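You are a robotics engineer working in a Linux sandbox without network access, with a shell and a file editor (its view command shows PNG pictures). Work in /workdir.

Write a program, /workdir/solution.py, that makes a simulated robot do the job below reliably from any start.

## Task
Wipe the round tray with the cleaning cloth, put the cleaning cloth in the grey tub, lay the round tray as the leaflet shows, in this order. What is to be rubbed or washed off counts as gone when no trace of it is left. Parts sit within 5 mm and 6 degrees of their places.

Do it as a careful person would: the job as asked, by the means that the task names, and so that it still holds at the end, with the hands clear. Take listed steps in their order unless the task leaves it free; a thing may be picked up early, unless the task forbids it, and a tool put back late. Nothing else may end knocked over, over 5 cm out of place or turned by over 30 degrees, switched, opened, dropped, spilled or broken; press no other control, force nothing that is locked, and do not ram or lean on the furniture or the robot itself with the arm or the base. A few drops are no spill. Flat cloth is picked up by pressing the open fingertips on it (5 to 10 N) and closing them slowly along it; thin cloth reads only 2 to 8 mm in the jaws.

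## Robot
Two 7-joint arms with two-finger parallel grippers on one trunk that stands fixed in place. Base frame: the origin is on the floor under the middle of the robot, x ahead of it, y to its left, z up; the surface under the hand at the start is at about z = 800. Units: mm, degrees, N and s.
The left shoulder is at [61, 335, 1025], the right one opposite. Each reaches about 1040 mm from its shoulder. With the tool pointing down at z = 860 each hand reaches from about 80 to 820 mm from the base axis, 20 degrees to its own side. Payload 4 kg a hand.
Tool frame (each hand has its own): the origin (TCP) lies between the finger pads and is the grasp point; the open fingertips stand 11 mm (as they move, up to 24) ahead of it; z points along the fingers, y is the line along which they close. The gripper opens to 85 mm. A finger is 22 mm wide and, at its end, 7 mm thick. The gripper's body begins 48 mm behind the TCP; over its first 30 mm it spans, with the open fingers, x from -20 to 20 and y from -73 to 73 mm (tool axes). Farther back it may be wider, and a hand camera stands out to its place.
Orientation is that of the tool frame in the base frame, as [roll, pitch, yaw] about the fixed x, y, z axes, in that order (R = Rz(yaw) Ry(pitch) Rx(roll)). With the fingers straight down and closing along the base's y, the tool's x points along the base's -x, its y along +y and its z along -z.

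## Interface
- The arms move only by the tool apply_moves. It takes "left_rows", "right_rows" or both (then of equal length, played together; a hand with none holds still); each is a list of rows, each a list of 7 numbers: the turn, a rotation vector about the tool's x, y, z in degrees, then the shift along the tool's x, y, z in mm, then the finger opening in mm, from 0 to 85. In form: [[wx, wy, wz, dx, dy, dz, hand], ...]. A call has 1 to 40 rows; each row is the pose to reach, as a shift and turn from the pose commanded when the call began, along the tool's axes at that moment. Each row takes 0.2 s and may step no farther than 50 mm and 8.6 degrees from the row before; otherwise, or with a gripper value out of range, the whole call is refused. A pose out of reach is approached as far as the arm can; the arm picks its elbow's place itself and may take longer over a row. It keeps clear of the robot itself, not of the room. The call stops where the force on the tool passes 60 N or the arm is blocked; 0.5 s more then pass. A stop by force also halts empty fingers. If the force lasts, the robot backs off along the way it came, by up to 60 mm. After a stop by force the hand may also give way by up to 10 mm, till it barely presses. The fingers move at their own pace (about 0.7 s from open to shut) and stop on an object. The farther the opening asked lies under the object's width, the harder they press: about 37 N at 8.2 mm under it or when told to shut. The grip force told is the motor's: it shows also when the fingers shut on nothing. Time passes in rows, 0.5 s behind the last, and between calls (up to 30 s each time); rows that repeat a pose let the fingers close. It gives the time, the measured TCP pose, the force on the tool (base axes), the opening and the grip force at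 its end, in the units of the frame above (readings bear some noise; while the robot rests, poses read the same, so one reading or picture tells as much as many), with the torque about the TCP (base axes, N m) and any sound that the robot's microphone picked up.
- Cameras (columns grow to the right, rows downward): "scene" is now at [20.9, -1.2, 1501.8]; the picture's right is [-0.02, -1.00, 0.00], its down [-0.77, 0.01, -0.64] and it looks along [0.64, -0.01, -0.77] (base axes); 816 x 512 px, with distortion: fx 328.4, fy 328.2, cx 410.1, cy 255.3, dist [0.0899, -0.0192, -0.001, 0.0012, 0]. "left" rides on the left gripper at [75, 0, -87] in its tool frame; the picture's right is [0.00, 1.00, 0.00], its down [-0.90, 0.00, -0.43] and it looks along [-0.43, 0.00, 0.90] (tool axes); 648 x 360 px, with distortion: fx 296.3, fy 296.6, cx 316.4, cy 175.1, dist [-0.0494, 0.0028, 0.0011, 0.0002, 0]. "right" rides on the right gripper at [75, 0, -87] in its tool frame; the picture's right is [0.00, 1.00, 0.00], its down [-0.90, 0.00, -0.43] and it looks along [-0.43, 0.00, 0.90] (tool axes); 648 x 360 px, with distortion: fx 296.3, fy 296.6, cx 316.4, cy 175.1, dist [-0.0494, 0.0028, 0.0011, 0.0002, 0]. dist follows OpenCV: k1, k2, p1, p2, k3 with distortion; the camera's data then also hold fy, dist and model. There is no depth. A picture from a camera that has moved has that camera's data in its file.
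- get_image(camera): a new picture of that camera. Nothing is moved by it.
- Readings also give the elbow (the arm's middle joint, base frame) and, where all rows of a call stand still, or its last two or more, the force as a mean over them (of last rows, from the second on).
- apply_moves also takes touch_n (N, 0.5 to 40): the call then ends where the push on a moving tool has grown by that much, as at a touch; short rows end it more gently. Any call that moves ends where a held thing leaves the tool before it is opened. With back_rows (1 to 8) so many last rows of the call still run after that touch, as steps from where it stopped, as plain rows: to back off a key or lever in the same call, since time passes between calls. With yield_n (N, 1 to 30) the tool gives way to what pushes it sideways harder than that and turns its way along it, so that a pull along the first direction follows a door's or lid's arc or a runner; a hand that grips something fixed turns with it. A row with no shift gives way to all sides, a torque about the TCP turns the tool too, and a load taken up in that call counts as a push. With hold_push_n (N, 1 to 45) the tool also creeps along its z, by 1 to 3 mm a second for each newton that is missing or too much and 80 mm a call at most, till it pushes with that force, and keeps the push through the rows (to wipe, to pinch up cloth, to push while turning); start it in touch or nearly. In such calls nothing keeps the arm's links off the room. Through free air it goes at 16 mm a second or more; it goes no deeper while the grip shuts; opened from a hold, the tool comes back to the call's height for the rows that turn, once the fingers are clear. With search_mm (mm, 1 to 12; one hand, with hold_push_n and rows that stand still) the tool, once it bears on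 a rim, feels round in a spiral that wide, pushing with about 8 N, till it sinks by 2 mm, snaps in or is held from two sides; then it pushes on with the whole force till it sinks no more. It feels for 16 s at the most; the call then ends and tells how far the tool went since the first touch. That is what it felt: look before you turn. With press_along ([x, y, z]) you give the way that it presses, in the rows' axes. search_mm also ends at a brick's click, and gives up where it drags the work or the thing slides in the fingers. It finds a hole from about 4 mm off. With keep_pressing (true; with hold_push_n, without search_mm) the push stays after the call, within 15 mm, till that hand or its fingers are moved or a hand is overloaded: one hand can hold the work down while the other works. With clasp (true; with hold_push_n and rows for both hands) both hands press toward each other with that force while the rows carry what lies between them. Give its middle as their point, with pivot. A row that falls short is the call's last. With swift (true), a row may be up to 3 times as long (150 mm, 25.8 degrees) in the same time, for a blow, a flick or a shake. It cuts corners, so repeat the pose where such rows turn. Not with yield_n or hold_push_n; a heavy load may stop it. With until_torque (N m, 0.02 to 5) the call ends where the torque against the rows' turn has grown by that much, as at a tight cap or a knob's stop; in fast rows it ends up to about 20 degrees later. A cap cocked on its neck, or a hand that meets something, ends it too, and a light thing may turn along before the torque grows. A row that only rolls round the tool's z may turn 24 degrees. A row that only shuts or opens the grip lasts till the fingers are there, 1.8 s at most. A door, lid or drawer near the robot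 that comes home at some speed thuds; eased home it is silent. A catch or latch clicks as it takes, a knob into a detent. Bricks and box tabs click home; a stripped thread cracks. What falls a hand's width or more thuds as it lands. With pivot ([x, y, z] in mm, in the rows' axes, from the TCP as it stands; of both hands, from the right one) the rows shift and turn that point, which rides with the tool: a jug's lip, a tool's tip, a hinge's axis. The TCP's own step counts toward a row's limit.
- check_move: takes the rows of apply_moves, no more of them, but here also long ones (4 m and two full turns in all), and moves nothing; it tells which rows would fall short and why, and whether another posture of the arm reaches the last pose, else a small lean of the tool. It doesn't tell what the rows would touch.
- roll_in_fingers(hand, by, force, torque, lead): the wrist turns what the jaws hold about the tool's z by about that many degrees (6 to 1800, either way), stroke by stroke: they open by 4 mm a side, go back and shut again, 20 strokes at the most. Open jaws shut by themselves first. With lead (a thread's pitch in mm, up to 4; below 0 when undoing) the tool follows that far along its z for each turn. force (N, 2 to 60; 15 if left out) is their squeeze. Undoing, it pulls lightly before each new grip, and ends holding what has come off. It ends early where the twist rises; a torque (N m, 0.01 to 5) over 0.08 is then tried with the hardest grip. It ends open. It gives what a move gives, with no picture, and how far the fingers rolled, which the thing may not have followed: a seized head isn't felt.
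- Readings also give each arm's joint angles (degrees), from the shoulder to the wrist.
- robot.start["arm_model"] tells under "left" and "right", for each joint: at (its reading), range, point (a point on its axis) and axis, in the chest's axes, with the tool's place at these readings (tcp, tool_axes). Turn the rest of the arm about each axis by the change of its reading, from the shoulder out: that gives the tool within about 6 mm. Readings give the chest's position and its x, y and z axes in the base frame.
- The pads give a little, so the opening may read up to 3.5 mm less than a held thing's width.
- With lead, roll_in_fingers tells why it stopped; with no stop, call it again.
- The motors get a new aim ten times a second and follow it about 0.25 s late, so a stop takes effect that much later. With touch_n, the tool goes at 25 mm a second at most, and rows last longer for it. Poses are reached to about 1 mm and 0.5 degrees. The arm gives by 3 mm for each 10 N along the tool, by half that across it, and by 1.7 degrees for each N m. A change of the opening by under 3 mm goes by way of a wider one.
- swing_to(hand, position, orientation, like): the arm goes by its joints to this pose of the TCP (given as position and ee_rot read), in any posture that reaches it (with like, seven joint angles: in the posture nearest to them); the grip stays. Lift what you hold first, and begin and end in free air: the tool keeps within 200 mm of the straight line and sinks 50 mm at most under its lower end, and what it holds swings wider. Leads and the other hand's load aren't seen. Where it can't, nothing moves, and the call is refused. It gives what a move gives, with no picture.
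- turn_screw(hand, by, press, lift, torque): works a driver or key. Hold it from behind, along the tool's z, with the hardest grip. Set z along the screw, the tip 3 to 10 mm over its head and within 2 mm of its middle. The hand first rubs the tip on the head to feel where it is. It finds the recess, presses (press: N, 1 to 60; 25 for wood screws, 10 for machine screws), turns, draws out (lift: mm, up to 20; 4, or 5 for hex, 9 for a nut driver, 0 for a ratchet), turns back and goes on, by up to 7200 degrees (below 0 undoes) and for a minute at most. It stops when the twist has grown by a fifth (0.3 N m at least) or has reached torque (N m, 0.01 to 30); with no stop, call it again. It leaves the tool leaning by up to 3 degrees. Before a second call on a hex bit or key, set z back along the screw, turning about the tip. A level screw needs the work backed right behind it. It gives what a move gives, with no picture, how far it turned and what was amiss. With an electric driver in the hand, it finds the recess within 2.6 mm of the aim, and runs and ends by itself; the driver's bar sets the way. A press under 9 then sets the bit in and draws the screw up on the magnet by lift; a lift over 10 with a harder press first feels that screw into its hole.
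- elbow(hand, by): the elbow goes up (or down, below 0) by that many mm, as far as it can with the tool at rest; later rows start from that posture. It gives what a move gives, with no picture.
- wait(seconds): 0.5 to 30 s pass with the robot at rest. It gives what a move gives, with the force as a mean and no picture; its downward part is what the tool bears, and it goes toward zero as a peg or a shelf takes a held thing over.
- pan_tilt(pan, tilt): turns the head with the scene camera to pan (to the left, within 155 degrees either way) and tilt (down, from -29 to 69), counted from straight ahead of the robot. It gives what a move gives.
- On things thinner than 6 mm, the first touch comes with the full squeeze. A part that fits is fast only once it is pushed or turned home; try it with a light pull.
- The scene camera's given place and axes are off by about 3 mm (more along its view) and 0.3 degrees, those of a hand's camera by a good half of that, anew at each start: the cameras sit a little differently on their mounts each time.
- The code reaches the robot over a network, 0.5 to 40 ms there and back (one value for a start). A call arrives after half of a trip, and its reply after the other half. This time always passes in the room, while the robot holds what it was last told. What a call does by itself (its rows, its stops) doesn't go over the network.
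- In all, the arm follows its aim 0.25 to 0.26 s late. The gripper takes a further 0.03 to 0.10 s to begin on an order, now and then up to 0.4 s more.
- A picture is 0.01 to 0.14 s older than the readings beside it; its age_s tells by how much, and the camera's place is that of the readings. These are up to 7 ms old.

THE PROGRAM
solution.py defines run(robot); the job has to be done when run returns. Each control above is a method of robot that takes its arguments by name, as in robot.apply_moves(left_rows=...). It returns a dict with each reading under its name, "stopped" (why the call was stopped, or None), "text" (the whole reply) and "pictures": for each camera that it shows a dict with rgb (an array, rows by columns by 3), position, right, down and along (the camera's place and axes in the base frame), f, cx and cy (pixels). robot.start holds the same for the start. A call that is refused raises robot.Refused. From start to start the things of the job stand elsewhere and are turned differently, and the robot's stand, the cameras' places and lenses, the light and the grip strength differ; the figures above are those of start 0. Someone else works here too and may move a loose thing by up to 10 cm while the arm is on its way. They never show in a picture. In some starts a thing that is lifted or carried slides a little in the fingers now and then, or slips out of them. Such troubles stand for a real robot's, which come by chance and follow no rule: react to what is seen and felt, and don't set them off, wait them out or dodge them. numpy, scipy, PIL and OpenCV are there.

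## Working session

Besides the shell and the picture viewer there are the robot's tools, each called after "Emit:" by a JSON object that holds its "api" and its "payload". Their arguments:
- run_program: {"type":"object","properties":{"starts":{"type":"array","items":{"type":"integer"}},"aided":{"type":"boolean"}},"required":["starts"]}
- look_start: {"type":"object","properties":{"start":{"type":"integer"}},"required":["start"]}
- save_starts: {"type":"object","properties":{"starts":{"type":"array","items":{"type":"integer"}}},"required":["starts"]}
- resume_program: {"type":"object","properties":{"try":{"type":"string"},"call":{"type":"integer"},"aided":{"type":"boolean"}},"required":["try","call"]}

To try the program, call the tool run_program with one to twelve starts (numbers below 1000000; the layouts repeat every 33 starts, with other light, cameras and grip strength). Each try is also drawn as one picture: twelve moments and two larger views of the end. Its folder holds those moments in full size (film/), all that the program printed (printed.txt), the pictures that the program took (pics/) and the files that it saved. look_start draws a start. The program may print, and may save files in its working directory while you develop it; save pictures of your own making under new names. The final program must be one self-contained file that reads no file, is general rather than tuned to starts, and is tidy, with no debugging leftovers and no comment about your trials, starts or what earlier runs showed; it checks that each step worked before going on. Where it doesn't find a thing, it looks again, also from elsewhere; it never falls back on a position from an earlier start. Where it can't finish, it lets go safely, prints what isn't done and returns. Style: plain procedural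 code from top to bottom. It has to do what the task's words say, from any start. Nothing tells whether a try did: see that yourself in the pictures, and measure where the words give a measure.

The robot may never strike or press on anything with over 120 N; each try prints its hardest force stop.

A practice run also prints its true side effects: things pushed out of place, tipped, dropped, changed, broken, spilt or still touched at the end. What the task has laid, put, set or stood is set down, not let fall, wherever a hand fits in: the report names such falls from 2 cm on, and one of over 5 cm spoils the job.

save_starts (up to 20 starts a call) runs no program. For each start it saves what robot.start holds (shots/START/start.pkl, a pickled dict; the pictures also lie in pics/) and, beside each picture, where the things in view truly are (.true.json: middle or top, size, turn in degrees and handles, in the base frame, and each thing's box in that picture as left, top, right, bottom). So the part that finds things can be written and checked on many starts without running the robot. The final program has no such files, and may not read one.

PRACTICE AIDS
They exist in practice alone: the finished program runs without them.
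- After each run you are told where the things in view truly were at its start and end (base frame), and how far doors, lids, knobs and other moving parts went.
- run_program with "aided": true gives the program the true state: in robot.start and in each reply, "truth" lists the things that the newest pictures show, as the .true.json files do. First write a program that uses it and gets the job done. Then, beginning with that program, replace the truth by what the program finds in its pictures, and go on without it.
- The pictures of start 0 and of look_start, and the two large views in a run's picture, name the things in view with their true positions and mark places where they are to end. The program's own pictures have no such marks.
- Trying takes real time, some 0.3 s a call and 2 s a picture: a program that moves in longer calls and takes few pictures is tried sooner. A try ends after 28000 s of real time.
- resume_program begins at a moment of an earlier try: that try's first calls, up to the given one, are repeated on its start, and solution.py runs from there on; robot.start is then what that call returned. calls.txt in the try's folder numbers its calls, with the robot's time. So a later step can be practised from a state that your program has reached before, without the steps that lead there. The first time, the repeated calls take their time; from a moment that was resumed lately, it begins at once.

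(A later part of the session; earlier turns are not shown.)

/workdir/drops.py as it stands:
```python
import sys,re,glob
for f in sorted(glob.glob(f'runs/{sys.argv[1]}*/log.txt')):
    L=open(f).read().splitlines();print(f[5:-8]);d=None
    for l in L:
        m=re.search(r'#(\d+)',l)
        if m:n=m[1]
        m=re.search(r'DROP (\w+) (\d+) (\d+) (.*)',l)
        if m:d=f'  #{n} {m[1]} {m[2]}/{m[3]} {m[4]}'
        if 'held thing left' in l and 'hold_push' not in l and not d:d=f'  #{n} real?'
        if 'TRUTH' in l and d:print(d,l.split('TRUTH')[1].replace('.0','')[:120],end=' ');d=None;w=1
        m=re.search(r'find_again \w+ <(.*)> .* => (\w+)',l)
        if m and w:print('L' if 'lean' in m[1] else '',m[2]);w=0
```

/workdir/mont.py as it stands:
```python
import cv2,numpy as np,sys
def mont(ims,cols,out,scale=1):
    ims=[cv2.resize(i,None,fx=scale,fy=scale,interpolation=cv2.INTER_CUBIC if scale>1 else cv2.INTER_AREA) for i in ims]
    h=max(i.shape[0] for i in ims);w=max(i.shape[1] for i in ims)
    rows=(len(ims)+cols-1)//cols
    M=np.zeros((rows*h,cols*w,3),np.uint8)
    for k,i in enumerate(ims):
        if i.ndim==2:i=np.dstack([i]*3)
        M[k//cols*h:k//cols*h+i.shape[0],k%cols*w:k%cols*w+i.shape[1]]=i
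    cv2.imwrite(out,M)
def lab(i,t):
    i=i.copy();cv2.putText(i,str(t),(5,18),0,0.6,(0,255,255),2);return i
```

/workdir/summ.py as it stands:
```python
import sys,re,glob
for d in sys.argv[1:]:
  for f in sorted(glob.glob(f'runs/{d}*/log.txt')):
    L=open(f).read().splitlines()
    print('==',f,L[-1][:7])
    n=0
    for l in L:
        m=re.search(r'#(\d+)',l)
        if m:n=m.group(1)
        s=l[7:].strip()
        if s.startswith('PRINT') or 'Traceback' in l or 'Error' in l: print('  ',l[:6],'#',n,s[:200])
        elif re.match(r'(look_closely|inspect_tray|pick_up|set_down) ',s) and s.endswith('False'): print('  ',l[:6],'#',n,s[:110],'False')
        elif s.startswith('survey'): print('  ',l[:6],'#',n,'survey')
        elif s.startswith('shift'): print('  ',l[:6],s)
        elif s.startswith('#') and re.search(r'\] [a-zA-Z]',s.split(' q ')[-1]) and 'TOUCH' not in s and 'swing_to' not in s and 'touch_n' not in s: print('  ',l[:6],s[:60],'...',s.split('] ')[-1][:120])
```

Emit:
{"api": "run_program", "payload": {"starts": [230,215,204,231,209,199,201,203,208,212], "aided": true}}

```text
start 230: the program ran to its end; ended at 614 s after 348 calls; force stops 0; side effects: none; picture: runs/019_start230/film.png
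truly, at the start (base frame, mm): cleaning cloth middle [686.0, -96.0, 818.0]; round tray middle [692.0, -95.0, 815.0], turned -90.0 degrees; cloth tub top [374.0, -147.0, 804.0], turned -82.0 degrees; coaster middle [339.0, 130.0, 810.0], turned -90.0 degrees; tooth beaker middle [522.0, 221.0, 844.0], turned -117.0 degrees; coaster middle [321.0, 31.0, 810.0], turned 164.0 degrees; tooth beaker middle [431.0, 40.0, 848.0], turned -90.0 degrees; oblong soap dish middle [339.0, 305.0, 810.0], turned -90.0 degrees; wrapped soap middle [527.0, 125.0, 811.0], turned -142.0 degrees; cotton pad jar middle [450.0, 398.0, 830.0], turned -159.0 degrees; jar lid middle [436.0, 187.0, 819.0], turned -79.0 degrees; steel service tray middle [385.0, 175.0, 807.0], turned -90.0 degrees; grey tub middle [374.0, -147.0, 827.0], turned -82.0 degrees
truly, at the end (base frame, mm): cleaning cloth middle [376.0, -147.0, 817.0]; round tray middle [692.0, -95.0, 815.0], turned -90.0 degrees; cloth tub top [374.0, -147.0, 804.0], turned -82.0 degrees; coaster middle [744.0, -47.0, 811.0], turned -29.0 degrees; tooth beaker middle [742.0, -142.0, 854.0], turned -152.0 degrees; coaster middle [742.0, -142.0, 811.0], turned -174.0 degrees; tooth beaker middle [742.0, -48.0, 854.0], turned -115.0 degrees; oblong soap dish middle [640.0, -55.0, 811.0], turned -90.0 degrees; wrapped soap middle [641.0, -54.0, 821.0], turned -91.0 degrees; cotton pad jar middle [642.0, -151.0, 835.0], turned 141.0 degrees; jar lid middle [641.0, -150.0, 873.0], turned -80.0 degrees; grey tub middle [374.0, -147.0, 827.0], turned -82.0 degrees; squeegee middle [603.0, 818.0, 812.0], turned 90.0 degrees
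truly, parts that move: amenity box lid turns from 0 (shut) to 100 (open) degrees: -0 at the start, -0 to -0 on the way, -0 at the end; towel ring turns from 0 (shut) to 100 (open) degrees: 0 at the start, 0 to 0 on the way, 0 at the end; top drawer slides from 0 (shut) to 380 (open) mm: 0 at the start, 0 to 0 on the way, 0 at the end; right cupboard door turns from 0 (shut) to 100 (open) degrees: 0 at the start, 0 to 0 on the way, 0 at the end; basin stopper slides from 0 (shut) to 13 (open) mm: 13 at the start, 13 to 13 on the way, 13 at the end

start 215: the program ran to its end; ended at 826 s after 452 calls; force stops 0; side effects: none; picture: runs/019_start215/film.png
truly, at the start (base frame, mm): cleaning cloth middle [686.0, -46.0, 818.0]; round tray middle [692.0, -45.0, 815.0], turned -90.0 degrees; cloth tub top [365.0, -91.0, 804.0], turned -87.0 degrees; coaster middle [339.0, 180.0, 810.0], turned -90.0 degrees; tooth beaker middle [347.0, 267.0, 848.0], turned 105.0 degrees; coaster middle [329.0, 80.0, 810.0], turned 16.0 degrees; tooth beaker middle [452.0, 95.0, 848.0], turned 41.0 degrees; oblong soap dish middle [339.0, 355.0, 810.0], turned -90.0 degrees; wrapped soap middle [522.0, 247.0, 811.0], turned 152.0 degrees; cotton pad jar middle [377.0, 509.0, 830.0], turned -44.0 degrees; jar lid middle [435.0, 307.0, 819.0], turned -115.0 degrees; grey tub middle [365.0, -91.0, 827.0], turned -87.0 degrees; steel service tray middle [385.0, 225.0, 807.0], turned -90.0 degrees
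truly, at the end (base frame, mm): cleaning cloth middle [367.0, -92.0, 816.0]; round tray middle [692.0, -45.0, 815.0], turned -90.0 degrees; cloth tub top [365.0, -91.0, 804.0], turned -87.0 degrees; coaster middle [745.0, -90.0, 811.0], turned -126.0 degrees; tooth beaker middle [707.0, -52.0, 831.0], turned 118.0 degrees; coaster middle [761.0, 6.0, 811.0], turned 14.0 degrees; tooth beaker middle [744.0, -91.0, 854.0], turned 65.0 degrees; oblong soap dish middle [643.0, -5.0, 811.0], turned -90.0 degrees; wrapped soap middle [644.0, -4.0, 821.0], turned -91.0 degrees; cotton pad jar middle [641.0, -101.0, 835.0], turned -162.0 degrees; jar lid middle [641.0, -102.0, 873.0], turned -138.0 degrees
truly, parts that move: amenity box lid turns from 0 (shut) to 100 (open) degrees: -0 at the start, -0 to -0 on the way, -0 at the end; towel ring turns from 0 (shut) to 100 (open) degrees: 0 at the start, 0 to 0 on the way, 0 at the end; right cupboard door turns from 0 (shut) to 100 (open) degrees: 0 at the start, 0 to 0 on the way, 0 at the end; basin stopper slides from 0 (shut) to 13 (open) mm: 13 at the start, 13 to 13 on the way, 13 at the end; top drawer slides from 0 (shut) to 380 (open) mm: 0 at the start, 0 to 0 on the way, 0 at the end
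Not done: lay the round tray (not in place: beaker).

start 204: the program ran to its end; ended at 532 s after 310 calls; force stops 0; side effects: none; picture: runs/019_start204/film.png
truly, at the start (base frame, mm): cleaning cloth middle [736.0, -196.0, 818.0]; round tray middle [742.0, -195.0, 815.0], turned -90.0 degrees; cloth tub top [490.0, -277.0, 804.0], turned -91.0 degrees; coaster middle [389.0, 30.0, 810.0], turned -90.0 degrees; tooth beaker middle [481.0, 30.0, 848.0], turned -90.0 degrees; coaster middle [371.0, -50.0, 810.0], turned 89.0 degrees; tooth beaker middle [496.0, -55.0, 848.0], turned 41.0 degrees; oblong soap dish middle [423.0, 207.0, 810.0], turned -14.0 degrees; wrapped soap middle [389.0, 113.0, 815.0], turned -90.0 degrees; cotton pad jar middle [528.0, 406.0, 830.0], turned -12.0 degrees; jar lid middle [564.0, 172.0, 815.0], turned -148.0 degrees; steel service tray middle [435.0, 75.0, 807.0], turned -90.0 degrees; grey tub middle [490.0, -277.0, 827.0], turned -91.0 degrees
truly, at the end (base frame, mm): cleaning cloth middle [493.0, -278.0, 816.0]; round tray middle [742.0, -195.0, 815.0], turned -90.0 degrees; cloth tub top [490.0, -277.0, 804.0], turned -91.0 degrees; coaster middle [791.0, -149.0, 811.0], turned -90.0 degrees; tooth beaker middle [792.0, -240.0, 854.0], turned -90.0 degrees; coaster middle [792.0, -241.0, 811.0], turned 64.0 degrees; tooth beaker middle [790.0, -149.0, 854.0], turned 54.0 degrees; oblong soap dish middle [691.0, -154.0, 811.0], turned 90.0 degrees; wrapped soap middle [691.0, -154.0, 821.0], turned -90.0 degrees; cotton pad jar middle [691.0, -250.0, 835.0], turned -96.0 degrees; jar lid middle [692.0, -251.0, 873.0], turned -150.0 degrees; grey tub middle [490.0, -277.0, 827.0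], turned -91.0 degrees; squeegee middle [653.0, 718.0, 812.0], turned 90.0 degrees
truly, parts that move: amenity box lid turns from 0 (shut) to 100 (open) degrees: -0 at the start, -0 to -0 on the way, -0 at the end; towel ring turns from 0 (shut) to 100 (open) degrees: 0 at the start, 0 to 0 on the way, 0 at the end; right cupboard door turns from 0 (shut) to 100 (open) degrees: 0 at the start, 0 to 0 on the way, 0 at the end; basin stopper slides from 0 (shut) to 13 (open) mm: 13 at the start, 13 to 13 on the way, 13 at the end; top drawer slides from 0 (shut) to 380 (open) mm: 0 at the start, 0 to 0 on the way, 0 at the end

start 231: the program ran to its end; ended at 591 s after 333 calls; force stops 0; side effects: none; picture: runs/019_start231/film.png
truly, at the start (base frame, mm): cleaning cloth middle [736.0, -196.0, 818.0]; round tray middle [742.0, -195.0, 815.0], turned -90.0 degrees; cloth tub top [495.0, -261.0, 804.0], turned -89.0 degrees; coaster middle [389.0, 30.0, 810.0], turned -90.0 degrees; tooth beaker middle [481.0, 30.0, 848.0], turned -90.0 degrees; coaster middle [389.0, -60.0, 810.0], turned -90.0 degrees; tooth beaker middle [481.0, -60.0, 848.0], turned -90.0 degrees; oblong soap dish middle [571.0, 145.0, 806.0], turned 77.0 degrees; wrapped soap middle [389.0, 113.0, 815.0], turned -90.0 degrees; cotton pad jar middle [571.0, 325.0, 830.0], turned -92.0 degrees; jar lid middle [481.0, 154.0, 819.0], turned 119.0 degrees; grey tub middle [495.0, -261.0, 827.0], turned -89.0 degrees; steel service tray middle [435.0, 75.0, 807.0], turned -90.0 degrees; towel ring middle [260.0, -250.0, 670.0], turned to 0.0 degrees (shut 0.0, open 100.0)
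truly, at the end (base frame, mm): cleaning cloth middle [497.0, -263.0, 816.0]; round tray middle [742.0, -195.0, 815.0], turned -90.0 degrees; cloth tub top [495.0, -261.0, 804.0], turned -89.0 degrees; coaster middle [792.0, -149.0, 811.0], turned -92.0 degrees; tooth beaker middle [792.0, -240.0, 854.0], turned -105.0 degrees; coaster middle [791.0, -241.0, 811.0], turned -54.0 degrees; tooth beaker middle [792.0, -149.0, 854.0], turned -78.0 degrees; oblong soap dish middle [692.0, -156.0, 811.0], turned 90.0 degrees; wrapped soap middle [693.0, -153.0, 821.0], turned -90.0 degrees; cotton pad jar middle [691.0, -251.0, 835.0], turned -128.0 degrees; jar lid middle [691.0, -252.0, 873.0], turned 107.0 degrees; grey tub middle [495.0, -261.0, 827.0], turned -89.0 degrees; squeegee middle [653.0, 718.0, 812.0], turned 90.0 degrees
truly, parts that move: towel ring turns from 0 (shut) to 100 (open) degrees: 0 at the start, 0 to 0 on the way, 0 at the end; amenity box lid turns from 0 (shut) to 100 (open) degrees: -0 at the start, -0 to -0 on the way, -0 at the end; basin stopper slides from 0 (shut) to 13 (open) mm: 13 at the start, 13 to 13 on the way, 13 at the end; right cupboard door turns from 0 (shut) to 100 (open) degrees: 0 at the start, 0 to 0 on the way, 0 at the end

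start 209: the program ran to its end; ended at 731 s after 362 calls; force stops 0; side effects: none; picture: runs/019_start209/film.png
truly, at the start (base frame, mm): cleaning cloth middle [686.0, -46.0, 818.0]; round tray middle [692.0, -45.0, 815.0], turned -90.0 degrees; cloth tub top [410.0, -110.0, 804.0], turned -100.0 degrees; coaster middle [342.0, 192.0, 810.0], turned 53.0 degrees; tooth beaker middle [431.0, 180.0, 848.0], turned -90.0 degrees; coaster middle [339.0, 90.0, 810.0], turned -90.0 degrees; tooth beaker middle [450.0, 90.0, 848.0], turned -148.0 degrees; oblong soap dish middle [446.0, 269.0, 810.0], turned -106.0 degrees; wrapped soap middle [374.0, 369.0, 815.0], turned -83.0 degrees; cotton pad jar middle [528.0, 314.0, 830.0], turned 180.0 degrees; jar lid middle [464.0, 513.0, 815.0], turned -36.0 degrees; steel service tray middle [385.0, 225.0, 807.0], turned -90.0 degrees; grey tub middle [410.0, -110.0, 827.0], turned -100.0 degrees
truly, at the end (base frame, mm): cleaning cloth middle [411.0, -112.0, 817.0]; round tray middle [692.0, -45.0, 815.0], turned -90.0 degrees; cloth tub top [410.0, -110.0, 804.0], turned -100.0 degrees; coaster middle [743.0, -91.0, 811.0], turned 28.0 degrees; tooth beaker middle [697.0, 35.0, 831.0], turned 173.0 degrees; coaster middle [748.0, 1.0, 811.0], turned -125.0 degrees; tooth beaker middle [742.0, -90.0, 854.0], turned -145.0 degrees; oblong soap dish middle [641.0, -6.0, 811.0], turned -90.0 degrees; wrapped soap middle [374.0, 369.0, 815.0], turned -83.0 degrees; cotton pad jar middle [644.0, -101.0, 835.0], turned 178.0 degrees; jar lid middle [464.0, 513.0, 815.0], turned -36.0 degrees
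truly, parts that move: amenity box lid turns from 0 (shut) to 100 (open) degrees: -0 at the start, -0 to -0 on the way, -0 at the end; towel ring turns from 0 (shut) to 100 (open) degrees: 0 at the start, 0 to 0 on the way, 0 at the end; basin stopper slides from 0 (shut) to 13 (open) mm: 13 at the start, 13 to 13 on the way, 13 at the end; right cupboard door turns from 0 (shut) to 100 (open) degrees: 0 at the start, 0 to 0 on the way, 0 at the end
Not done: lay the round tray (not in place: coaster).

start 199: the program ran to its end; ended at 758 s after 380 calls; force stops 0; side effects: none; picture: runs/019_start199/film.png
truly, at the start (base frame, mm): cleaning cloth middle [686.0, -96.0, 818.0]; round tray middle [692.0, -95.0, 815.0], turned -90.0 degrees; cloth tub top [359.0, -157.0, 804.0], turned -91.0 degrees; coaster middle [335.0, 117.0, 810.0], turned -89.0 degrees; tooth beaker middle [439.0, 189.0, 848.0], turned 175.0 degrees; coaster middle [397.0, 28.0, 810.0], turned 135.0 degrees; tooth beaker middle [525.0, 103.0, 844.0], turned 82.0 degrees; oblong soap dish middle [332.0, 292.0, 810.0], turned -89.0 degrees; wrapped soap middle [343.0, 208.0, 815.0], turned -1.0 degrees; cotton pad jar middle [448.0, 299.0, 834.0], turned -4.0 degrees; jar lid middle [437.0, 411.0, 815.0], turned 82.0 degrees; steel service tray middle [380.0, 163.0, 807.0], turned -89.0 degrees; grey tub middle [359.0, -157.0, 827.0], turned -91.0 degrees
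truly, at the end (base frame, mm): cleaning cloth middle [359.0, -160.0, 817.0]; round tray middle [692.0, -95.0, 815.0], turned -90.0 degrees; cloth tub top [359.0, -157.0, 804.0], turned -91.0 degrees; coaster middle [742.0, -140.0, 811.0], turned -137.0 degrees; tooth beaker middle [749.0, -163.0, 842.0], turned -170.0 degrees; coaster middle [743.0, -49.0, 811.0], turned 111.0 degrees; tooth beaker middle [767.0, -97.0, 839.0], turned -49.0 degrees; oblong soap dish middle [643.0, -55.0, 811.0], turned -90.0 degrees; wrapped soap middle [343.0, 208.0, 815.0], turned -1.0 degrees; cotton pad jar middle [643.0, -150.0, 835.0], turned -53.0 degrees; jar lid middle [644.0, -150.0, 873.0], turned 22.0 degrees; grey tub middle [359.0, -157.0, 827.0], turned -91.0 degrees; squeegee middle [603.0, 818.0, 812.0], turned 90.0 degrees
truly, parts that move: amenity box lid turns from 0 (shut) to 100 (open) degrees: -0 at the start, -0 to -0 on the way, -0 at the end; towel ring turns from 0 (shut) to 100 (open) degrees: 0 at the start, 0 to 0 on the way, 0 at the end; basin stopper slides from 0 (shut) to 13 (open) mm: 13 at the start, 13 to 13 on the way, 13 at the end; right cupboard door turns from 0 (shut) to 100 (open) degrees: 0 at the start, 0 to 0 on the way, 0 at the end; top drawer slides from 0 (shut) to 380 (open) mm: 0 at the start, 0 to 0 on the way, 0 at the end
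Not done: lay the round tray (not in place: coaster).

start 201: the program ran to its end; ended at 739 s after 445 calls; force stops 0; side effects: none; picture: runs/019_start201/film.png
truly, at the start (base frame, mm): cleaning cloth middle [686.0, -245.0, 818.0]; round tray middle [692.0, -245.0, 815.0], turned -90.0 degrees; cloth tub top [376.0, -310.0, 804.0], turned -99.0 degrees; coaster middle [339.0, -20.0, 810.0], turned -90.0 degrees; tooth beaker middle [431.0, -20.0, 848.0], turned -90.0 degrees; coaster middle [339.0, -110.0, 810.0], turned -90.0 degrees; tooth beaker middle [431.0, -110.0, 848.0], turned -90.0 degrees; oblong soap dish middle [339.0, 155.0, 810.0], turned -90.0 degrees; wrapped soap middle [339.0, 63.0, 815.0], turned -90.0 degrees; cotton pad jar middle [514.0, 53.0, 830.0], turned 1.0 degrees; jar lid middle [442.0, 117.0, 819.0], turned 85.0 degrees; grey tub middle [376.0, -310.0, 827.0], turned -99.0 degrees; steel service tray middle [385.0, 25.0, 807.0], turned -90.0 degrees
truly, at the end (base frame, mm): cleaning cloth middle [378.0, -310.0, 816.0]; round tray middle [692.0, -245.0, 815.0], turned -90.0 degrees; cloth tub top [376.0, -310.0, 804.0], turned -99.0 degrees; coaster middle [741.0, -199.0, 811.0], turned -66.0 degrees; tooth beaker middle [744.0, -200.0, 854.0], turned 111.0 degrees; coaster middle [742.0, -290.0, 811.0], turned -161.0 degrees; tooth beaker middle [744.0, -288.0, 854.0], turned -103.0 degrees; oblong soap dish middle [643.0, -204.0, 811.0], turned -90.0 degrees; wrapped soap middle [644.0, -203.0, 821.0], turned -91.0 degrees; cotton pad jar middle [642.0, -299.0, 835.0], turned -26.0 degrees; jar lid middle [641.0, -298.0, 873.0], turned 85.0 degrees; grey tub middle [376.0, -310.0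, 827.0], turned -99.0 degrees; squeegee middle [603.0, 668.0, 812.0], turned 90.0 degrees
truly, parts that move: amenity box lid turns from 0 (shut) to 100 (open) degrees: -0 at the start, -0 to -0 on the way, -0 at the end; towel ring turns from 0 (shut) to 100 (open) degrees: 0 at the start, 0 to 0 on the way, 0 at the end; basin stopper slides from 0 (shut) to 13 (open) mm: 13 at the start, 13 to 13 on the way, 13 at the end; right cupboard door turns from 0 (shut) to 100 (open) degrees: 0 at the start, 0 to 0 on the way, 0 at the end

start 203: the program ran to its end; ended at 1184 s after 619 calls; force stops 0; side effects: none; picture: runs/019_start203/film.png
truly, at the start (base frame, mm): cleaning cloth middle [736.0, -196.0, 818.0]; round tray middle [742.0, -195.0, 815.0], turned -90.0 degrees; cloth tub top [439.0, -243.0, 804.0], turned -93.0 degrees; coaster middle [579.0, 25.0, 806.0], turned 55.0 degrees; tooth beaker middle [481.0, 30.0, 848.0], turned -90.0 degrees; coaster middle [389.0, -60.0, 810.0], turned -90.0 degrees; tooth beaker middle [481.0, -60.0, 848.0], turned -90.0 degrees; oblong soap dish middle [389.0, 205.0, 810.0], turned -90.0 degrees; wrapped soap middle [405.0, 29.0, 815.0], turned -61.0 degrees; cotton pad jar middle [448.0, 108.0, 834.0], turned 174.0 degrees; jar lid middle [365.0, 315.0, 815.0], turned 26.0 degrees; grey tub middle [439.0, -243.0, 827.0], turned -93.0 degrees; steel service tray middle [435.0, 75.0, 807.0], turned -90.0 degrees
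truly, at the end (base frame, mm): cleaning cloth middle [439.0, -244.0, 816.0]; round tray middle [742.0, -195.0, 815.0], turned -90.0 degrees; cloth tub top [437.0, -243.0, 804.0], turned -92.0 degrees; coaster middle [798.0, -150.0, 811.0], turned -30.0 degrees; tooth beaker middle [743.0, -119.0, 831.0], turned -178.0 degrees; coaster middle [792.0, -241.0, 811.0], turned -54.0 degrees; tooth beaker middle [541.0, -196.0, 826.0], turned 1.0 degrees; oblong soap dish middle [690.0, -154.0, 811.0], turned -89.0 degrees; wrapped soap middle [405.0, 29.0, 815.0], turned -61.0 degrees; cotton pad jar middle [692.0, -249.0, 835.0], turned 102.0 degrees; jar lid middle [692.0, -250.0, 873.0], turned -36.0 degrees; grey tub middle [437.0, -243.0, 827.0], turned -92.0 degrees; squeegee middle [653.0, 718.0, 812.0], turned 90.0 degrees
truly, parts that move: amenity box lid turns from 0 (shut) to 100 (open) degrees: -0 at the start, -0 to -0 on the way, -0 at the end; towel ring turns from 0 (shut) to 100 (open) degrees: 0 at the start, 0 to 0 on the way, 0 at the end; basin stopper slides from 0 (shut) to 13 (open) mm: 13 at the start, 13 to 13 on the way, 13 at the end
Not done: lay the round tray (not in place: coaster).

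start 208: the program ran to its end; ended at 663 s after 366 calls; force stops 0; side effects: none; picture: runs/019_start208/film.png
truly, at the start (base frame, mm): cleaning cloth middle [686.0, -196.0, 818.0]; round tray middle [692.0, -195.0, 815.0], turned -90.0 degrees; cloth tub top [389.0, -260.0, 804.0], turned -99.0 degrees; coaster middle [475.0, 395.0, 806.0], turned 54.0 degrees; tooth beaker middle [522.0, 17.0, 844.0], turned -97.0 degrees; coaster middle [527.0, 184.0, 806.0], turned -121.0 degrees; tooth beaker middle [428.0, -6.0, 848.0], turned -95.0 degrees; oblong soap dish middle [334.0, 188.0, 810.0], turned -90.0 degrees; wrapped soap middle [319.0, 75.0, 815.0], turned 135.0 degrees; cotton pad jar middle [417.0, 160.0, 834.0], turned -58.0 degrees; jar lid middle [329.0, -12.0, 819.0], turned -92.0 degrees; grey tub middle [389.0, -260.0, 827.0], turned -99.0 degrees; steel service tray middle [380.0, 58.0, 807.0], turned -90.0 degrees
truly, at the end (base frame, mm): cleaning cloth middle [391.0, -262.0, 816.0]; round tray middle [692.0, -195.0, 815.0], turned -90.0 degrees; cloth tub top [389.0, -260.0, 804.0], turned -99.0 degrees; coaster middle [743.0, -240.0, 811.0], turned 8.0 degrees; tooth beaker middle [744.0, -239.0, 854.0], turned -118.0 degrees; coaster middle [743.0, -148.0, 811.0], turned -65.0 degrees; tooth beaker middle [743.0, -148.0, 854.0], turned -176.0 degrees; oblong soap dish middle [642.0, -154.0, 811.0], turned -90.0 degrees; wrapped soap middle [643.0, -155.0, 821.0], turned -90.0 degrees; cotton pad jar middle [644.0, -250.0, 835.0], turned -70.0 degrees; jar lid middle [643.0, -250.0, 873.0], turned -116.0 degrees; grey tub middle [389.0, -260.0, 827.0], turned -99.0 degrees; squeegee middle [603.0,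 718.0, 812.0], turned 90.0 degrees
truly, parts that move: amenity box lid turns from 0 (shut) to 100 (open) degrees: -0 at the start, -0 to -0 on the way, -0 at the end; towel ring turns from 0 (shut) to 100 (open) degrees: 0 at the start, 0 to 0 on the way, 0 at the end; top drawer slides from 0 (shut) to 380 (open) mm: 0 at the start, 0 to 0 on the way, 0 at the end; basin stopper slides from 0 (shut) to 13 (open) mm: 13 at the start, 13 to 13 on the way, 13 at the end

start 212: the program ran to its end; ended at 837 s after 418 calls; force stops 0; side effects: none; picture: runs/019_start212/film.png
truly, at the start (base frame, mm): cleaning cloth middle [686.0, -96.0, 818.0]; round tray middle [692.0, -95.0, 815.0], turned -90.0 degrees; cloth tub top [370.0, -171.0, 804.0], turned -84.0 degrees; coaster middle [339.0, 130.0, 810.0], turned -90.0 degrees; tooth beaker middle [431.0, 130.0, 848.0], turned -90.0 degrees; coaster middle [320.0, 45.0, 810.0], turned -159.0 degrees; tooth beaker middle [431.0, 40.0, 848.0], turned -90.0 degrees; oblong soap dish middle [454.0, 464.0, 806.0], turned 128.0 degrees; wrapped soap middle [363.0, 272.0, 815.0], turned 105.0 degrees; cotton pad jar middle [431.0, 305.0, 834.0], turned -90.0 degrees; jar lid middle [515.0, 240.0, 815.0], turned -100.0 degrees; grey tub middle [370.0, -171.0, 827.0], turned -84.0 degrees; steel service tray middle [385.0, 175.0, 807.0], turned -90.0 degrees
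truly, at the end (base frame, mm): cleaning cloth middle [372.0, -169.0, 816.0]; round tray middle [692.0, -95.0, 815.0], turned -90.0 degrees; cloth tub top [370.0, -171.0, 804.0], turned -84.0 degrees; coaster middle [742.0, -140.0, 811.0], turned -137.0 degrees; tooth beaker middle [370.0, 40.0, 848.0], turned 74.0 degrees; coaster middle [741.0, -49.0, 811.0], turned -86.0 degrees; tooth beaker middle [631.0, -84.0, 844.0], turned -91.0 degrees; oblong soap dish middle [643.0, -57.0, 811.0], turned 90.0 degrees; wrapped soap middle [363.0, 272.0, 815.0], turned 105.0 degrees; cotton pad jar middle [641.0, -150.0, 835.0], turned -126.0 degrees; jar lid middle [640.0, -150.0, 873.0], turned -101.0 degrees; grey tub middle [370.0, -171.0, 827.0], turned -84.0 degrees; squeegee middle [603.0, 818.0, 812.0], turned 90.0 degrees
truly, parts that move: amenity box lid turns from 0 (shut) to 100 (open) degrees: -0 at the start, -0 to -0 on the way, -0 at the end; towel ring turns from 0 (shut) to 100 (open) degrees: 0 at the start, 0 to 0 on the way, 0 at the end; right cupboard door turns from 0 (shut) to 100 (open) degrees: 0 at the start, 0 to 0 on the way, 0 at the end; basin stopper slides from 0 (shut) to 13 (open) mm: 13 at the start, 13 to 13 on the way, 13 at the end; top drawer slides from 0 (shut) to 380 (open) mm: 0 at the start, 0 to 0 on the way, 0 at the end
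Not done: lay the round tray (not in place: dish).
```

```bash
cd /workdir; python drops.py 019; python summ.py 019 | cut -c1-220; cat lg.py sh.py
```

```text
019_start199
  #198 beaker 27/27 [ 742.8 -140.   929.9]  beaker[750, -164, 842]t76 beaker[525, 103, 844]t0 L False
  #237 beaker 14/14 [743.2 -49.9 928.3]  beaker[749, -163, 842]t77 beaker[767, -97, 839]t97 L False
019_start201
  #78 real?  jar[512, 34, 830]t0  True
  #227 real?  beaker[576, -22, 826]t87 beaker[431, -110, 848]t0 L False
  #271 beaker 5/11 [532.2  -9.1 903. ]  beaker[567, 8, 826]t87 beaker[431, -110, 848]t0 L False
019_start203
  #168 beaker 10/21 [ 582.4 -137.7  943.5]  beaker[481, 30, 848]t0 beaker[541, -196, 826]t87 L False
  #207 beaker 14/23 [727.3 -76.8 943.8]  beaker[744, -119, 831]t87 beaker[541, -196, 826]t87 L False
019_start204
  #203 beaker 19/23 [ 761.9 -184.8  930.1]  beaker[766, -143, 861]t0 beaker[496, -55, 848]t0 L True
  #229 beaker 21/24 [413.2 -18.2 920.8]  beaker[438, 9, 848]t0 beaker[496, -55, 848]t0  True
019_start208
  #173 beaker 21/22 [ 742.4 -240.6  928.9]  beaker[522, 17, 844]t0 beaker[699, -159, 834]t81 L False
  #223 beaker 28/29 [406.3  -2.1 926. ]  beaker[522, 17, 844]t0 beaker[427, -97, 835]t79 L False
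019_start209
  #183 beaker 14/23 [664.   71.6 945.4]  beaker[695, 34, 833]t85 beaker[450, 90, 848]t0 L False
  #221 beaker 9/19 [568.1  -2.3 943.6]  beaker[695, 34, 833]t85 beaker[462, 61, 837]t95 L False
019_start212
  #238 beaker 11/19 [606.4 -63.  943.5]  beaker[431, 130, 848]t0 beaker[631, -84, 844]t87 L False
  #293 beaker 3/23 [476.2 119.1 928. ]  beaker[398, 189, 830]t87 beaker[631, -84, 844]t87 L False
019_start215
  #271 beaker 23/29 [717.1  10.1 929.8]  beaker[697, 51, 849]t0 beaker[452, 95, 848]t0  True
  #299 beaker 6/9 [726.6 -62.8 931.9]  beaker[680, -34, 843]t66 beaker[452, 95, 848]t0 L False
019_start230
  #175 beaker 21/22 [ 741.1 -143.5  929.5]  beaker[522, 221, 844]t0 beaker[696, -62, 834]t82 L False
  #215 beaker 18/19 [366.5  86.9 893.7]  beaker[522, 221, 844]t0 beaker[362, 37, 830]t87 L False
019_start231
  #220 beaker 22/22 [ 791.  -241.4  929. ]  beaker[775, -222, 861]t0 beaker[481, -60, 848]t0 L True
  #253 beaker 26/26 [387.5 -13.1 920.9]  beaker[396, 0, 848]t0 beaker[481, -60, 848]t0  True
== runs/019_start199/log.txt  757.6 
     33.6 # 16 survey
     57.6 shift [-1.9  1.3  1.9]
    107.8 # 52 look_closely <beaker [760.1 -43.9 769.3] y0.0 s0.62 lean[ 49.2 -29.6] UPSET> => False False
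    128.7 # 65 survey
    372.1 # 198 set_down <plan right <beaker [438.9 188.3 804. ] y0.0 s0.61>->[ 742.5 -140.3  810. ] w57.6 take[439.9 188.4 88 False
    382.5 # 208 look_closely <beaker [ 835.9 -215.2  839.3] y0.0 s0.19 lean[-13.1  -8.1] UPSET> => False False
    406.0 # 223 survey
    445.3 # 237 set_down <plan right <beaker [524.1 103.2 800. ] y0.0 s0.49>->[743. -49. 810.] w57.6 take[524.2 102.1 883.6  4 False
    454.9 # 247 look_closely <beaker [747.3 -57.7 852.2] y0.0 s0.23 lean[31.4 10. ] UPSET> => False False
    464.5 # 255 look_closely <coaster [ 742.5 -140.   805. ] y-90.0 s0.76> => False False
    464.5 # 255 inspect_tray . => False False
    533.2 # 294 survey
    623.7 # 333 survey
    717.2 # 372 survey
    717.2 # 372 PRINT Not done: lay the round tray (not in place: coaster).
== runs/019_start201/log.txt  738.9 
     29.3 # 16 survey
     52.6 shift [-0.7  1.4 -0.9]
    122.4 # 64 survey
    159.2 #78 r n20 [544.2 -49.2 891.4] w 42.4 f [ 2.8 -2.2 -0.2] q [2 ... stopped in row 8 (right hand): the held thing left the tool
    159.2 # 78 set_down <plan right <jar [513.9  53.9 800. ] y0.0 s0.84>->[ 642.1 -299.2  805. ] w54 take[513.7  53.1 847.1   False
    406.0 #227 r n12 [587.  -55.5 929.6] w 46.1 f [ 0.4 -1.2  1.4] q [ ... stopped in row 10 (right hand): the held thing left the tool
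    406.0 # 227 set_down <plan right <beaker [430.7 -19.4 804. ] y0.0 s0.72>->[ 742.1 -289.6  810. ] w57.6 take[431.8 -18.8 88 False
    416.9 # 237 look_closely <beaker [ 713.7 -126.3  833.9] y0.0 s0.26 lean[ 16.8 -18.2] UPSET> => False False
    438.8 # 252 survey
    476.8 # 271 set_down <plan right <beaker [534.3 -23.9 818.1] y0.0 s0.85 lean[-5.2 81.6] UPSET>->[453.8 -38.7 828.3] w55.5  False
    486.2 # 281 look_closely <beaker [486.5  48.5 845.3] y-0.0 s0.16 lean[16.2 23.7] UPSET> => False False
    507.1 # 296 survey
    527.6 shift [-1.  -1.1  0.3]
    671.8 # 404 set_down <plan right <soap [338.6  63.1 804. ] y-90.4 s0.91>->[ 642.5 -203.4  810. ] w40 take[338.8  62.3 837. False
== runs/019_start203/log.txt 1183.8 
     31.3 # 16 survey
     52.0 shift [-2.   1.2  2.1]
    315.7 # 168 set_down <plan right <beaker [480.2 -60.5 804. ] y0.0 s0.70>->[ 791.2 -240.5  810. ] w57.6 take[481.  -60.4 88 False
    325.7 # 178 look_closely <beaker [ 543.7 -191.2  856.8] y0.0 s0.27 lean[-14.6 -20.5] UPSET> => False False
    348.0 # 193 survey
    384.2 # 207 set_down <plan right <beaker [479.9  29.9 804. ] y0.0 s0.70>->[ 791.2 -240.5  810. ] w57.6 take[480.3  29.8 88 False
    395.7 # 217 look_closely <beaker [809.6 -77.1 810.6] y0.0 s0.21 lean[  5.2 -19.7] UPSET> => False False
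    421.6 # 234 survey
    457.1 # 238 pick_up <plan right <coaster [ 796.6 -149.3  805. ] y-90.0 s0.55>->[ 791.5 -148.5  805. ] w62.6 take[ 793.4 -1 False
    491.1 # 264 survey
    515.8 # 268 pick_up <plan right <coaster [ 797.3 -149.2  805. ] y-0.0 s0.82>->[ 791.5 -148.5  805. ] w62.6 take[ 792.7 -15 False
    547.0 # 294 survey
    570.4 # 298 pick_up <plan right <coaster [ 797.5 -149.2  805. ] y0.0 s0.82>->[ 791.5 -148.5  805. ] w62.6 take[ 792.8 -157 False
    602.4 # 324 survey
    625.1 # 328 pick_up <plan right <coaster [ 797.8 -149.3  805. ] y-0.0 s0.81>->[ 791.5 -148.5  805. ] w62.6 take[ 793.1 -15 False
    657.3 # 354 survey
    683.5 # 358 pick_up <plan right <coaster [ 797.5 -149.3  805. ] y0.0 s0.82>->[ 791.5 -148.5  805. ] w62.6 take[ 792.8 -157 False
    716.5 # 384 survey
    744.7 # 388 pick_up <plan right <coaster [ 797.5 -149.4  805. ] y0.0 s0.82>->[ 791.5 -148.5  805. ] w62.6 take[ 792.8 -157 False
    778.7 # 414 survey
    802.4 # 418 pick_up <plan right <coaster [ 797.7 -149.2  805. ] y-0.0 s0.81>->[ 791.5 -148.5  805. ] w62.6 take[ 793.  -15 False
    835.3 # 444 survey
    858.7 # 448 pick_up <plan right <coaster [ 797.6 -149.2  805. ] y-0.0 s0.81>->[ 791.5 -148.5  805. ] w62.6 take[ 792.9 -15 False
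    889.7 # 474 survey
    915.3 # 478 pick_up <plan right <coaster [ 797.5 -149.4  805. ] y0.0 s0.82>->[ 791.5 -148.5  805. ] w62.6 take[ 792.8 -157 False
    948.6 # 504 survey
    972.5 # 508 pick_up <plan right <coaster [ 797.7 -149.2  805. ] y-0.0 s0.81>->[ 791.5 -148.5  805. ] w62.6 take[ 793.  -15 False
   1003.8 # 534 survey
   1029.8 # 538 pick_up <plan right <coaster [ 797.6 -149.3  805. ] y-0.0 s0.81>->[ 791.5 -148.5  805. ] w62.6 take[ 792.9 -15 False
   1060.7 # 564 survey
   1083.3 # 568 pick_up <plan right <coaster [ 797.3 -149.5  805. ] y-0.0 s0.82>->[ 791.5 -148.5  805. ] w62.6 take[ 792.7 -15 False
   1115.1 # 594 survey
   1151.3 # 598 pick_up <plan right <coaster [ 798.1 -149.6  805. ] y0.0 s0.81>->[ 791.5 -148.5  805. ] w62.6 take[ 793.4 -157 False
   1172.7 # 611 PRINT Not done: lay the round tray (not in place: coaster).
== runs/019_start204/log.txt  531.6 
     30.1 # 16 survey
     55.5 shift [-1.2 -0.3  0.4]
    230.1 shift [-0.4 -0.4  0.1]
    367.0 # 203 set_down <plan right <beaker [480.2  30.2 804. ] y0.0 s0.64>->[ 790.8 -240.7  810. ] w57.6 take[480.3  30.4 88 False
    404.9 # 229 set_down <plan right <beaker [ 766.7 -142.6  818.9] y0.0 s0.73 lean[ 0.3 -1.6] UPSET>->[385.8 -61.5 804. ] w57 False
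== runs/019_start208/log.txt  663.1 
     30.6 # 16 survey
     53.0 shift [-1.5 -0.9  1.5]
    313.0 # 173 set_down <plan right <beaker [427.7  -6.4 804. ] y0.0 s0.69>->[ 742.6 -240.6  810. ] w57.6 take[427.9  -6.5 88 False
    322.2 # 183 look_closely <beaker [ 674.8 -249.1  886.6] y0.0 s0.34 lean[-47.7  -9.2] UPSET> => False False
    344.2 # 200 survey
    377.6 shift [ 0.2  2.7 -3. ]
    403.5 # 223 set_down <plan left <beaker [ 711.1 -199.5  825.4] y0.0 s0.80 lean[-77.9 -22.9] UPSET>->[357.1 -37.9 804. ] w5 False
    414.0 # 233 look_closely <beaker [451.8 -17.  833.3] y0.0 s0.32 lean[ 1.8 10.6] UPSET> => False False
    439.8 # 248 survey
== runs/019_start209/log.txt  731.2 
     33.0 # 16 survey
     56.5 shift [-0.8  0.7  0.9]
    155.0 # 76 pick_up <plan right <coaster [341.  190.8 804. ] y0.0 s0.82>->[741.4 -92.1 805. ] w62.6 take[337.2 189.1 826.4 False
    192.0 # 102 survey
    348.8 # 183 set_down <plan right <beaker [430.5 178.9 804. ] y0.0 s0.65>->[741.5 -92.2 810. ] w57.6 take[430.1 178.6 888.4 False
    359.8 # 193 look_closely <beaker [762.5  76.1 824.6] y-0.0 s0.21 lean[ 11.2 -24.1] UPSET> => False False
    382.6 # 208 survey
    420.5 # 221 set_down <plan right <beaker [449.3  88.5 804. ] y0.0 s0.64>->[741.5 -92.2 810. ] w57.6 take[449.6  88.8 887.8 False
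    430.8 # 231 look_closely <beaker [493.4 -83.9 804.8] y-0.0 s0.28 lean[  5.6 -15.8] UPSET> => False False
    455.8 # 246 survey
    497.0 # 258 pick_up <plan right <beaker [496.3  35.  834.2] y0.0 s0.80 lean[-53.5 -74.4] UPSET>->[335.6 136.8 804. ] w55.5 False
    508.9 # 268 look_closely <beaker [476.    1.3 854.6] y0.0 s0.33 lean[ 20.9 -24. ] UPSET> => False False
    530.8 # 283 survey
    656.6 # 341 survey
    698.8 # 354 survey
    698.8 # 354 PRINT Not done: lay the round tray (not in place: coaster).
== runs/019_start212/log.txt  837.4 
     29.9 # 16 survey
     49.2 shift [-2.1 -0.3  5.4]
    238.5 shift [-2.3 -0.   1.9]
    292.8 # 151 pick_up <plan right <dish [346.2  88.4 804. ] y-45.1 s0.71>->[642.4 -54.6 805. ] w56 take[343.1  91.5 828.  -4 False
    333.6 # 175 survey
    452.2 # 238 set_down <plan right <beaker [431.4  40.5 804. ] y0.0 s0.64>->[ 742.4 -139.9  810. ] w57.6 take[430.4  39.7 88 False
    462.3 # 248 look_closely <beaker [ 560.9 -110.4  815. ] y-0.0 s0.21 lean[ 8.7 21.9] UPSET> => False False
    496.0 # 269 survey
    550.5 # 293 set_down <plan right <beaker [431.7 130.6 804. ] y0.0 s0.61>->[ 742.4 -139.9  810. ] w57.6 take[432.2 130.2 88 False
    560.3 # 303 look_closely <beaker [607.6  20.4 847.1] y0.0 s0.20 lean[ -0.4 -29.5] UPSET> => False False
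    589.3 # 322 survey
    770.9 # 397 survey
    810.9 # 410 survey
    810.9 # 410 PRINT Not done: lay the round tray (not in place: dish).
== runs/019_start215/log.txt  826.3 
     31.8 # 16 survey
     55.2 shift [ 0.4 -1.4 -1.1]
    161.8 shift [-1.1  1.9  1.9]
    483.2 # 271 set_down <plan right <beaker [347.7 266.6 804. ] y0.0 s0.72>->[744.9 -90.1 810. ] w57.6 take[348.5 266.8 887.5 False
    520.3 # 299 set_down <plan right <beaker [698.2  51.2 805. ] y-0.0 s0.80>->[744.9 -90.1 810. ] w57.6 take[699.3  50.5 889. False
    529.9 # 309 look_closely <beaker [ 668.7 -107.8  829.4] y-0.0 s0.18 lean[-11.2  13. ] UPSET> => False False
    573.4 # 335 survey
    742.9 # 418 survey
    773.2 # 431 survey
    804.1 # 444 survey
    804.1 # 444 PRINT Not done: lay the round tray (not in place: beaker).
== runs/019_start230/log.txt  614.4 
     31.5 # 16 survey
     51.9 shift [ 2.6  0.7 -1.2]
    321.7 # 175 set_down <plan right <beaker [430.   39.6 804. ] y0.0 s0.70>->[ 741.4 -141.7  810. ] w57.6 take[429.9  39.1 88 False
    331.6 # 185 look_closely <beaker [ 825.5 -188.4  848.6] y0.0 s0.20 lean[ 2.9 -4.7] UPSET> => False False
    352.9 # 200 survey
    393.7 # 215 set_down <plan right <beaker [ 702.8 -103.4  826.2] y0.0 s0.79 lean[-79.7 -15.9] UPSET>->[428.   92.1 828.3] w False
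    405.2 # 225 look_closely <beaker [403.  -12.3 824.8] y0.0 s0.17 lean[-37.3  12.3] UPSET> => False False
    429.1 # 240 survey
    462.2 shift [-0.5 -0.2  2.8]
== runs/019_start231/log.txt  591.0 
     30.2 # 16 survey
     49.8 shift [0.2 0.7 0.9]
    231.2 shift [ 0.6  0.9 -6.7]
    250.5 # 135 survey
    412.4 # 220 set_down <plan right <beaker [481.  29. 804.] y0.0 s0.71>->[ 791.2 -241.5  810. ] w57.6 take[481.1  29.8 887.  False
    463.2 # 253 set_down <plan right <beaker [ 778.  -223.1  818. ] y-0.0 s0.79 lean[-0.5 -2. ] UPSET>->[387.2 -14.5 804. ] w5 False
import sys,re
f=f'runs/{sys.argv[1].replace("_","_start")}/log.txt'; a,b=float(sys.argv[2]),float(sys.argv[3]); w=int(sys.argv[4]) if len(sys.argv)>4 else 190
for l in open(f):
    try:t=float(l[:6])
    except: t=-1
    if a<=t<=b and 'swing_to' not in l and not l[7:].startswith('confirm') and 'CONF' not in l: print(re.sub(r' q \[[^\]]*\]','',l.rstrip())[:w])
import sys,cv2,glob,os,re
from mont import *
def picmap(r):
    ns=[int(m) for m in re.findall(r'#(\d+) pic',open(f'runs/{r}/log.txt').read())]
    F=sorted(glob.glob(f'runs/{r}/pics/*.png'),key=lambda f:int(os.path.basename(f).split('_')[0]));return dict(zip(ns,F[len(F)-len(ns):]))
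if __name__=='__main__':
  ims=[]
  for a in sys.argv[2:]:
    r,ns=a.split(':');r=r.replace('_','_start');M=picmap(r)
    for n in ns.split(','):
        f=M[int(n)] if n[0]!='-' else list(M.values())[int(n)];im=cv2.imread(f)
        if 'scene' in f: im=im[100:460,130:778] if not os.environ.get('C') else im[100:460,260:660]
        elif os.environ.get('C'):im=im[:,120:520]
        ims.append(lab(im,f'{r[9:]} #{n}'))
  mont(ims,int(sys.argv[1]),'v/m.png',float(os.environ.get('S',1)))
```

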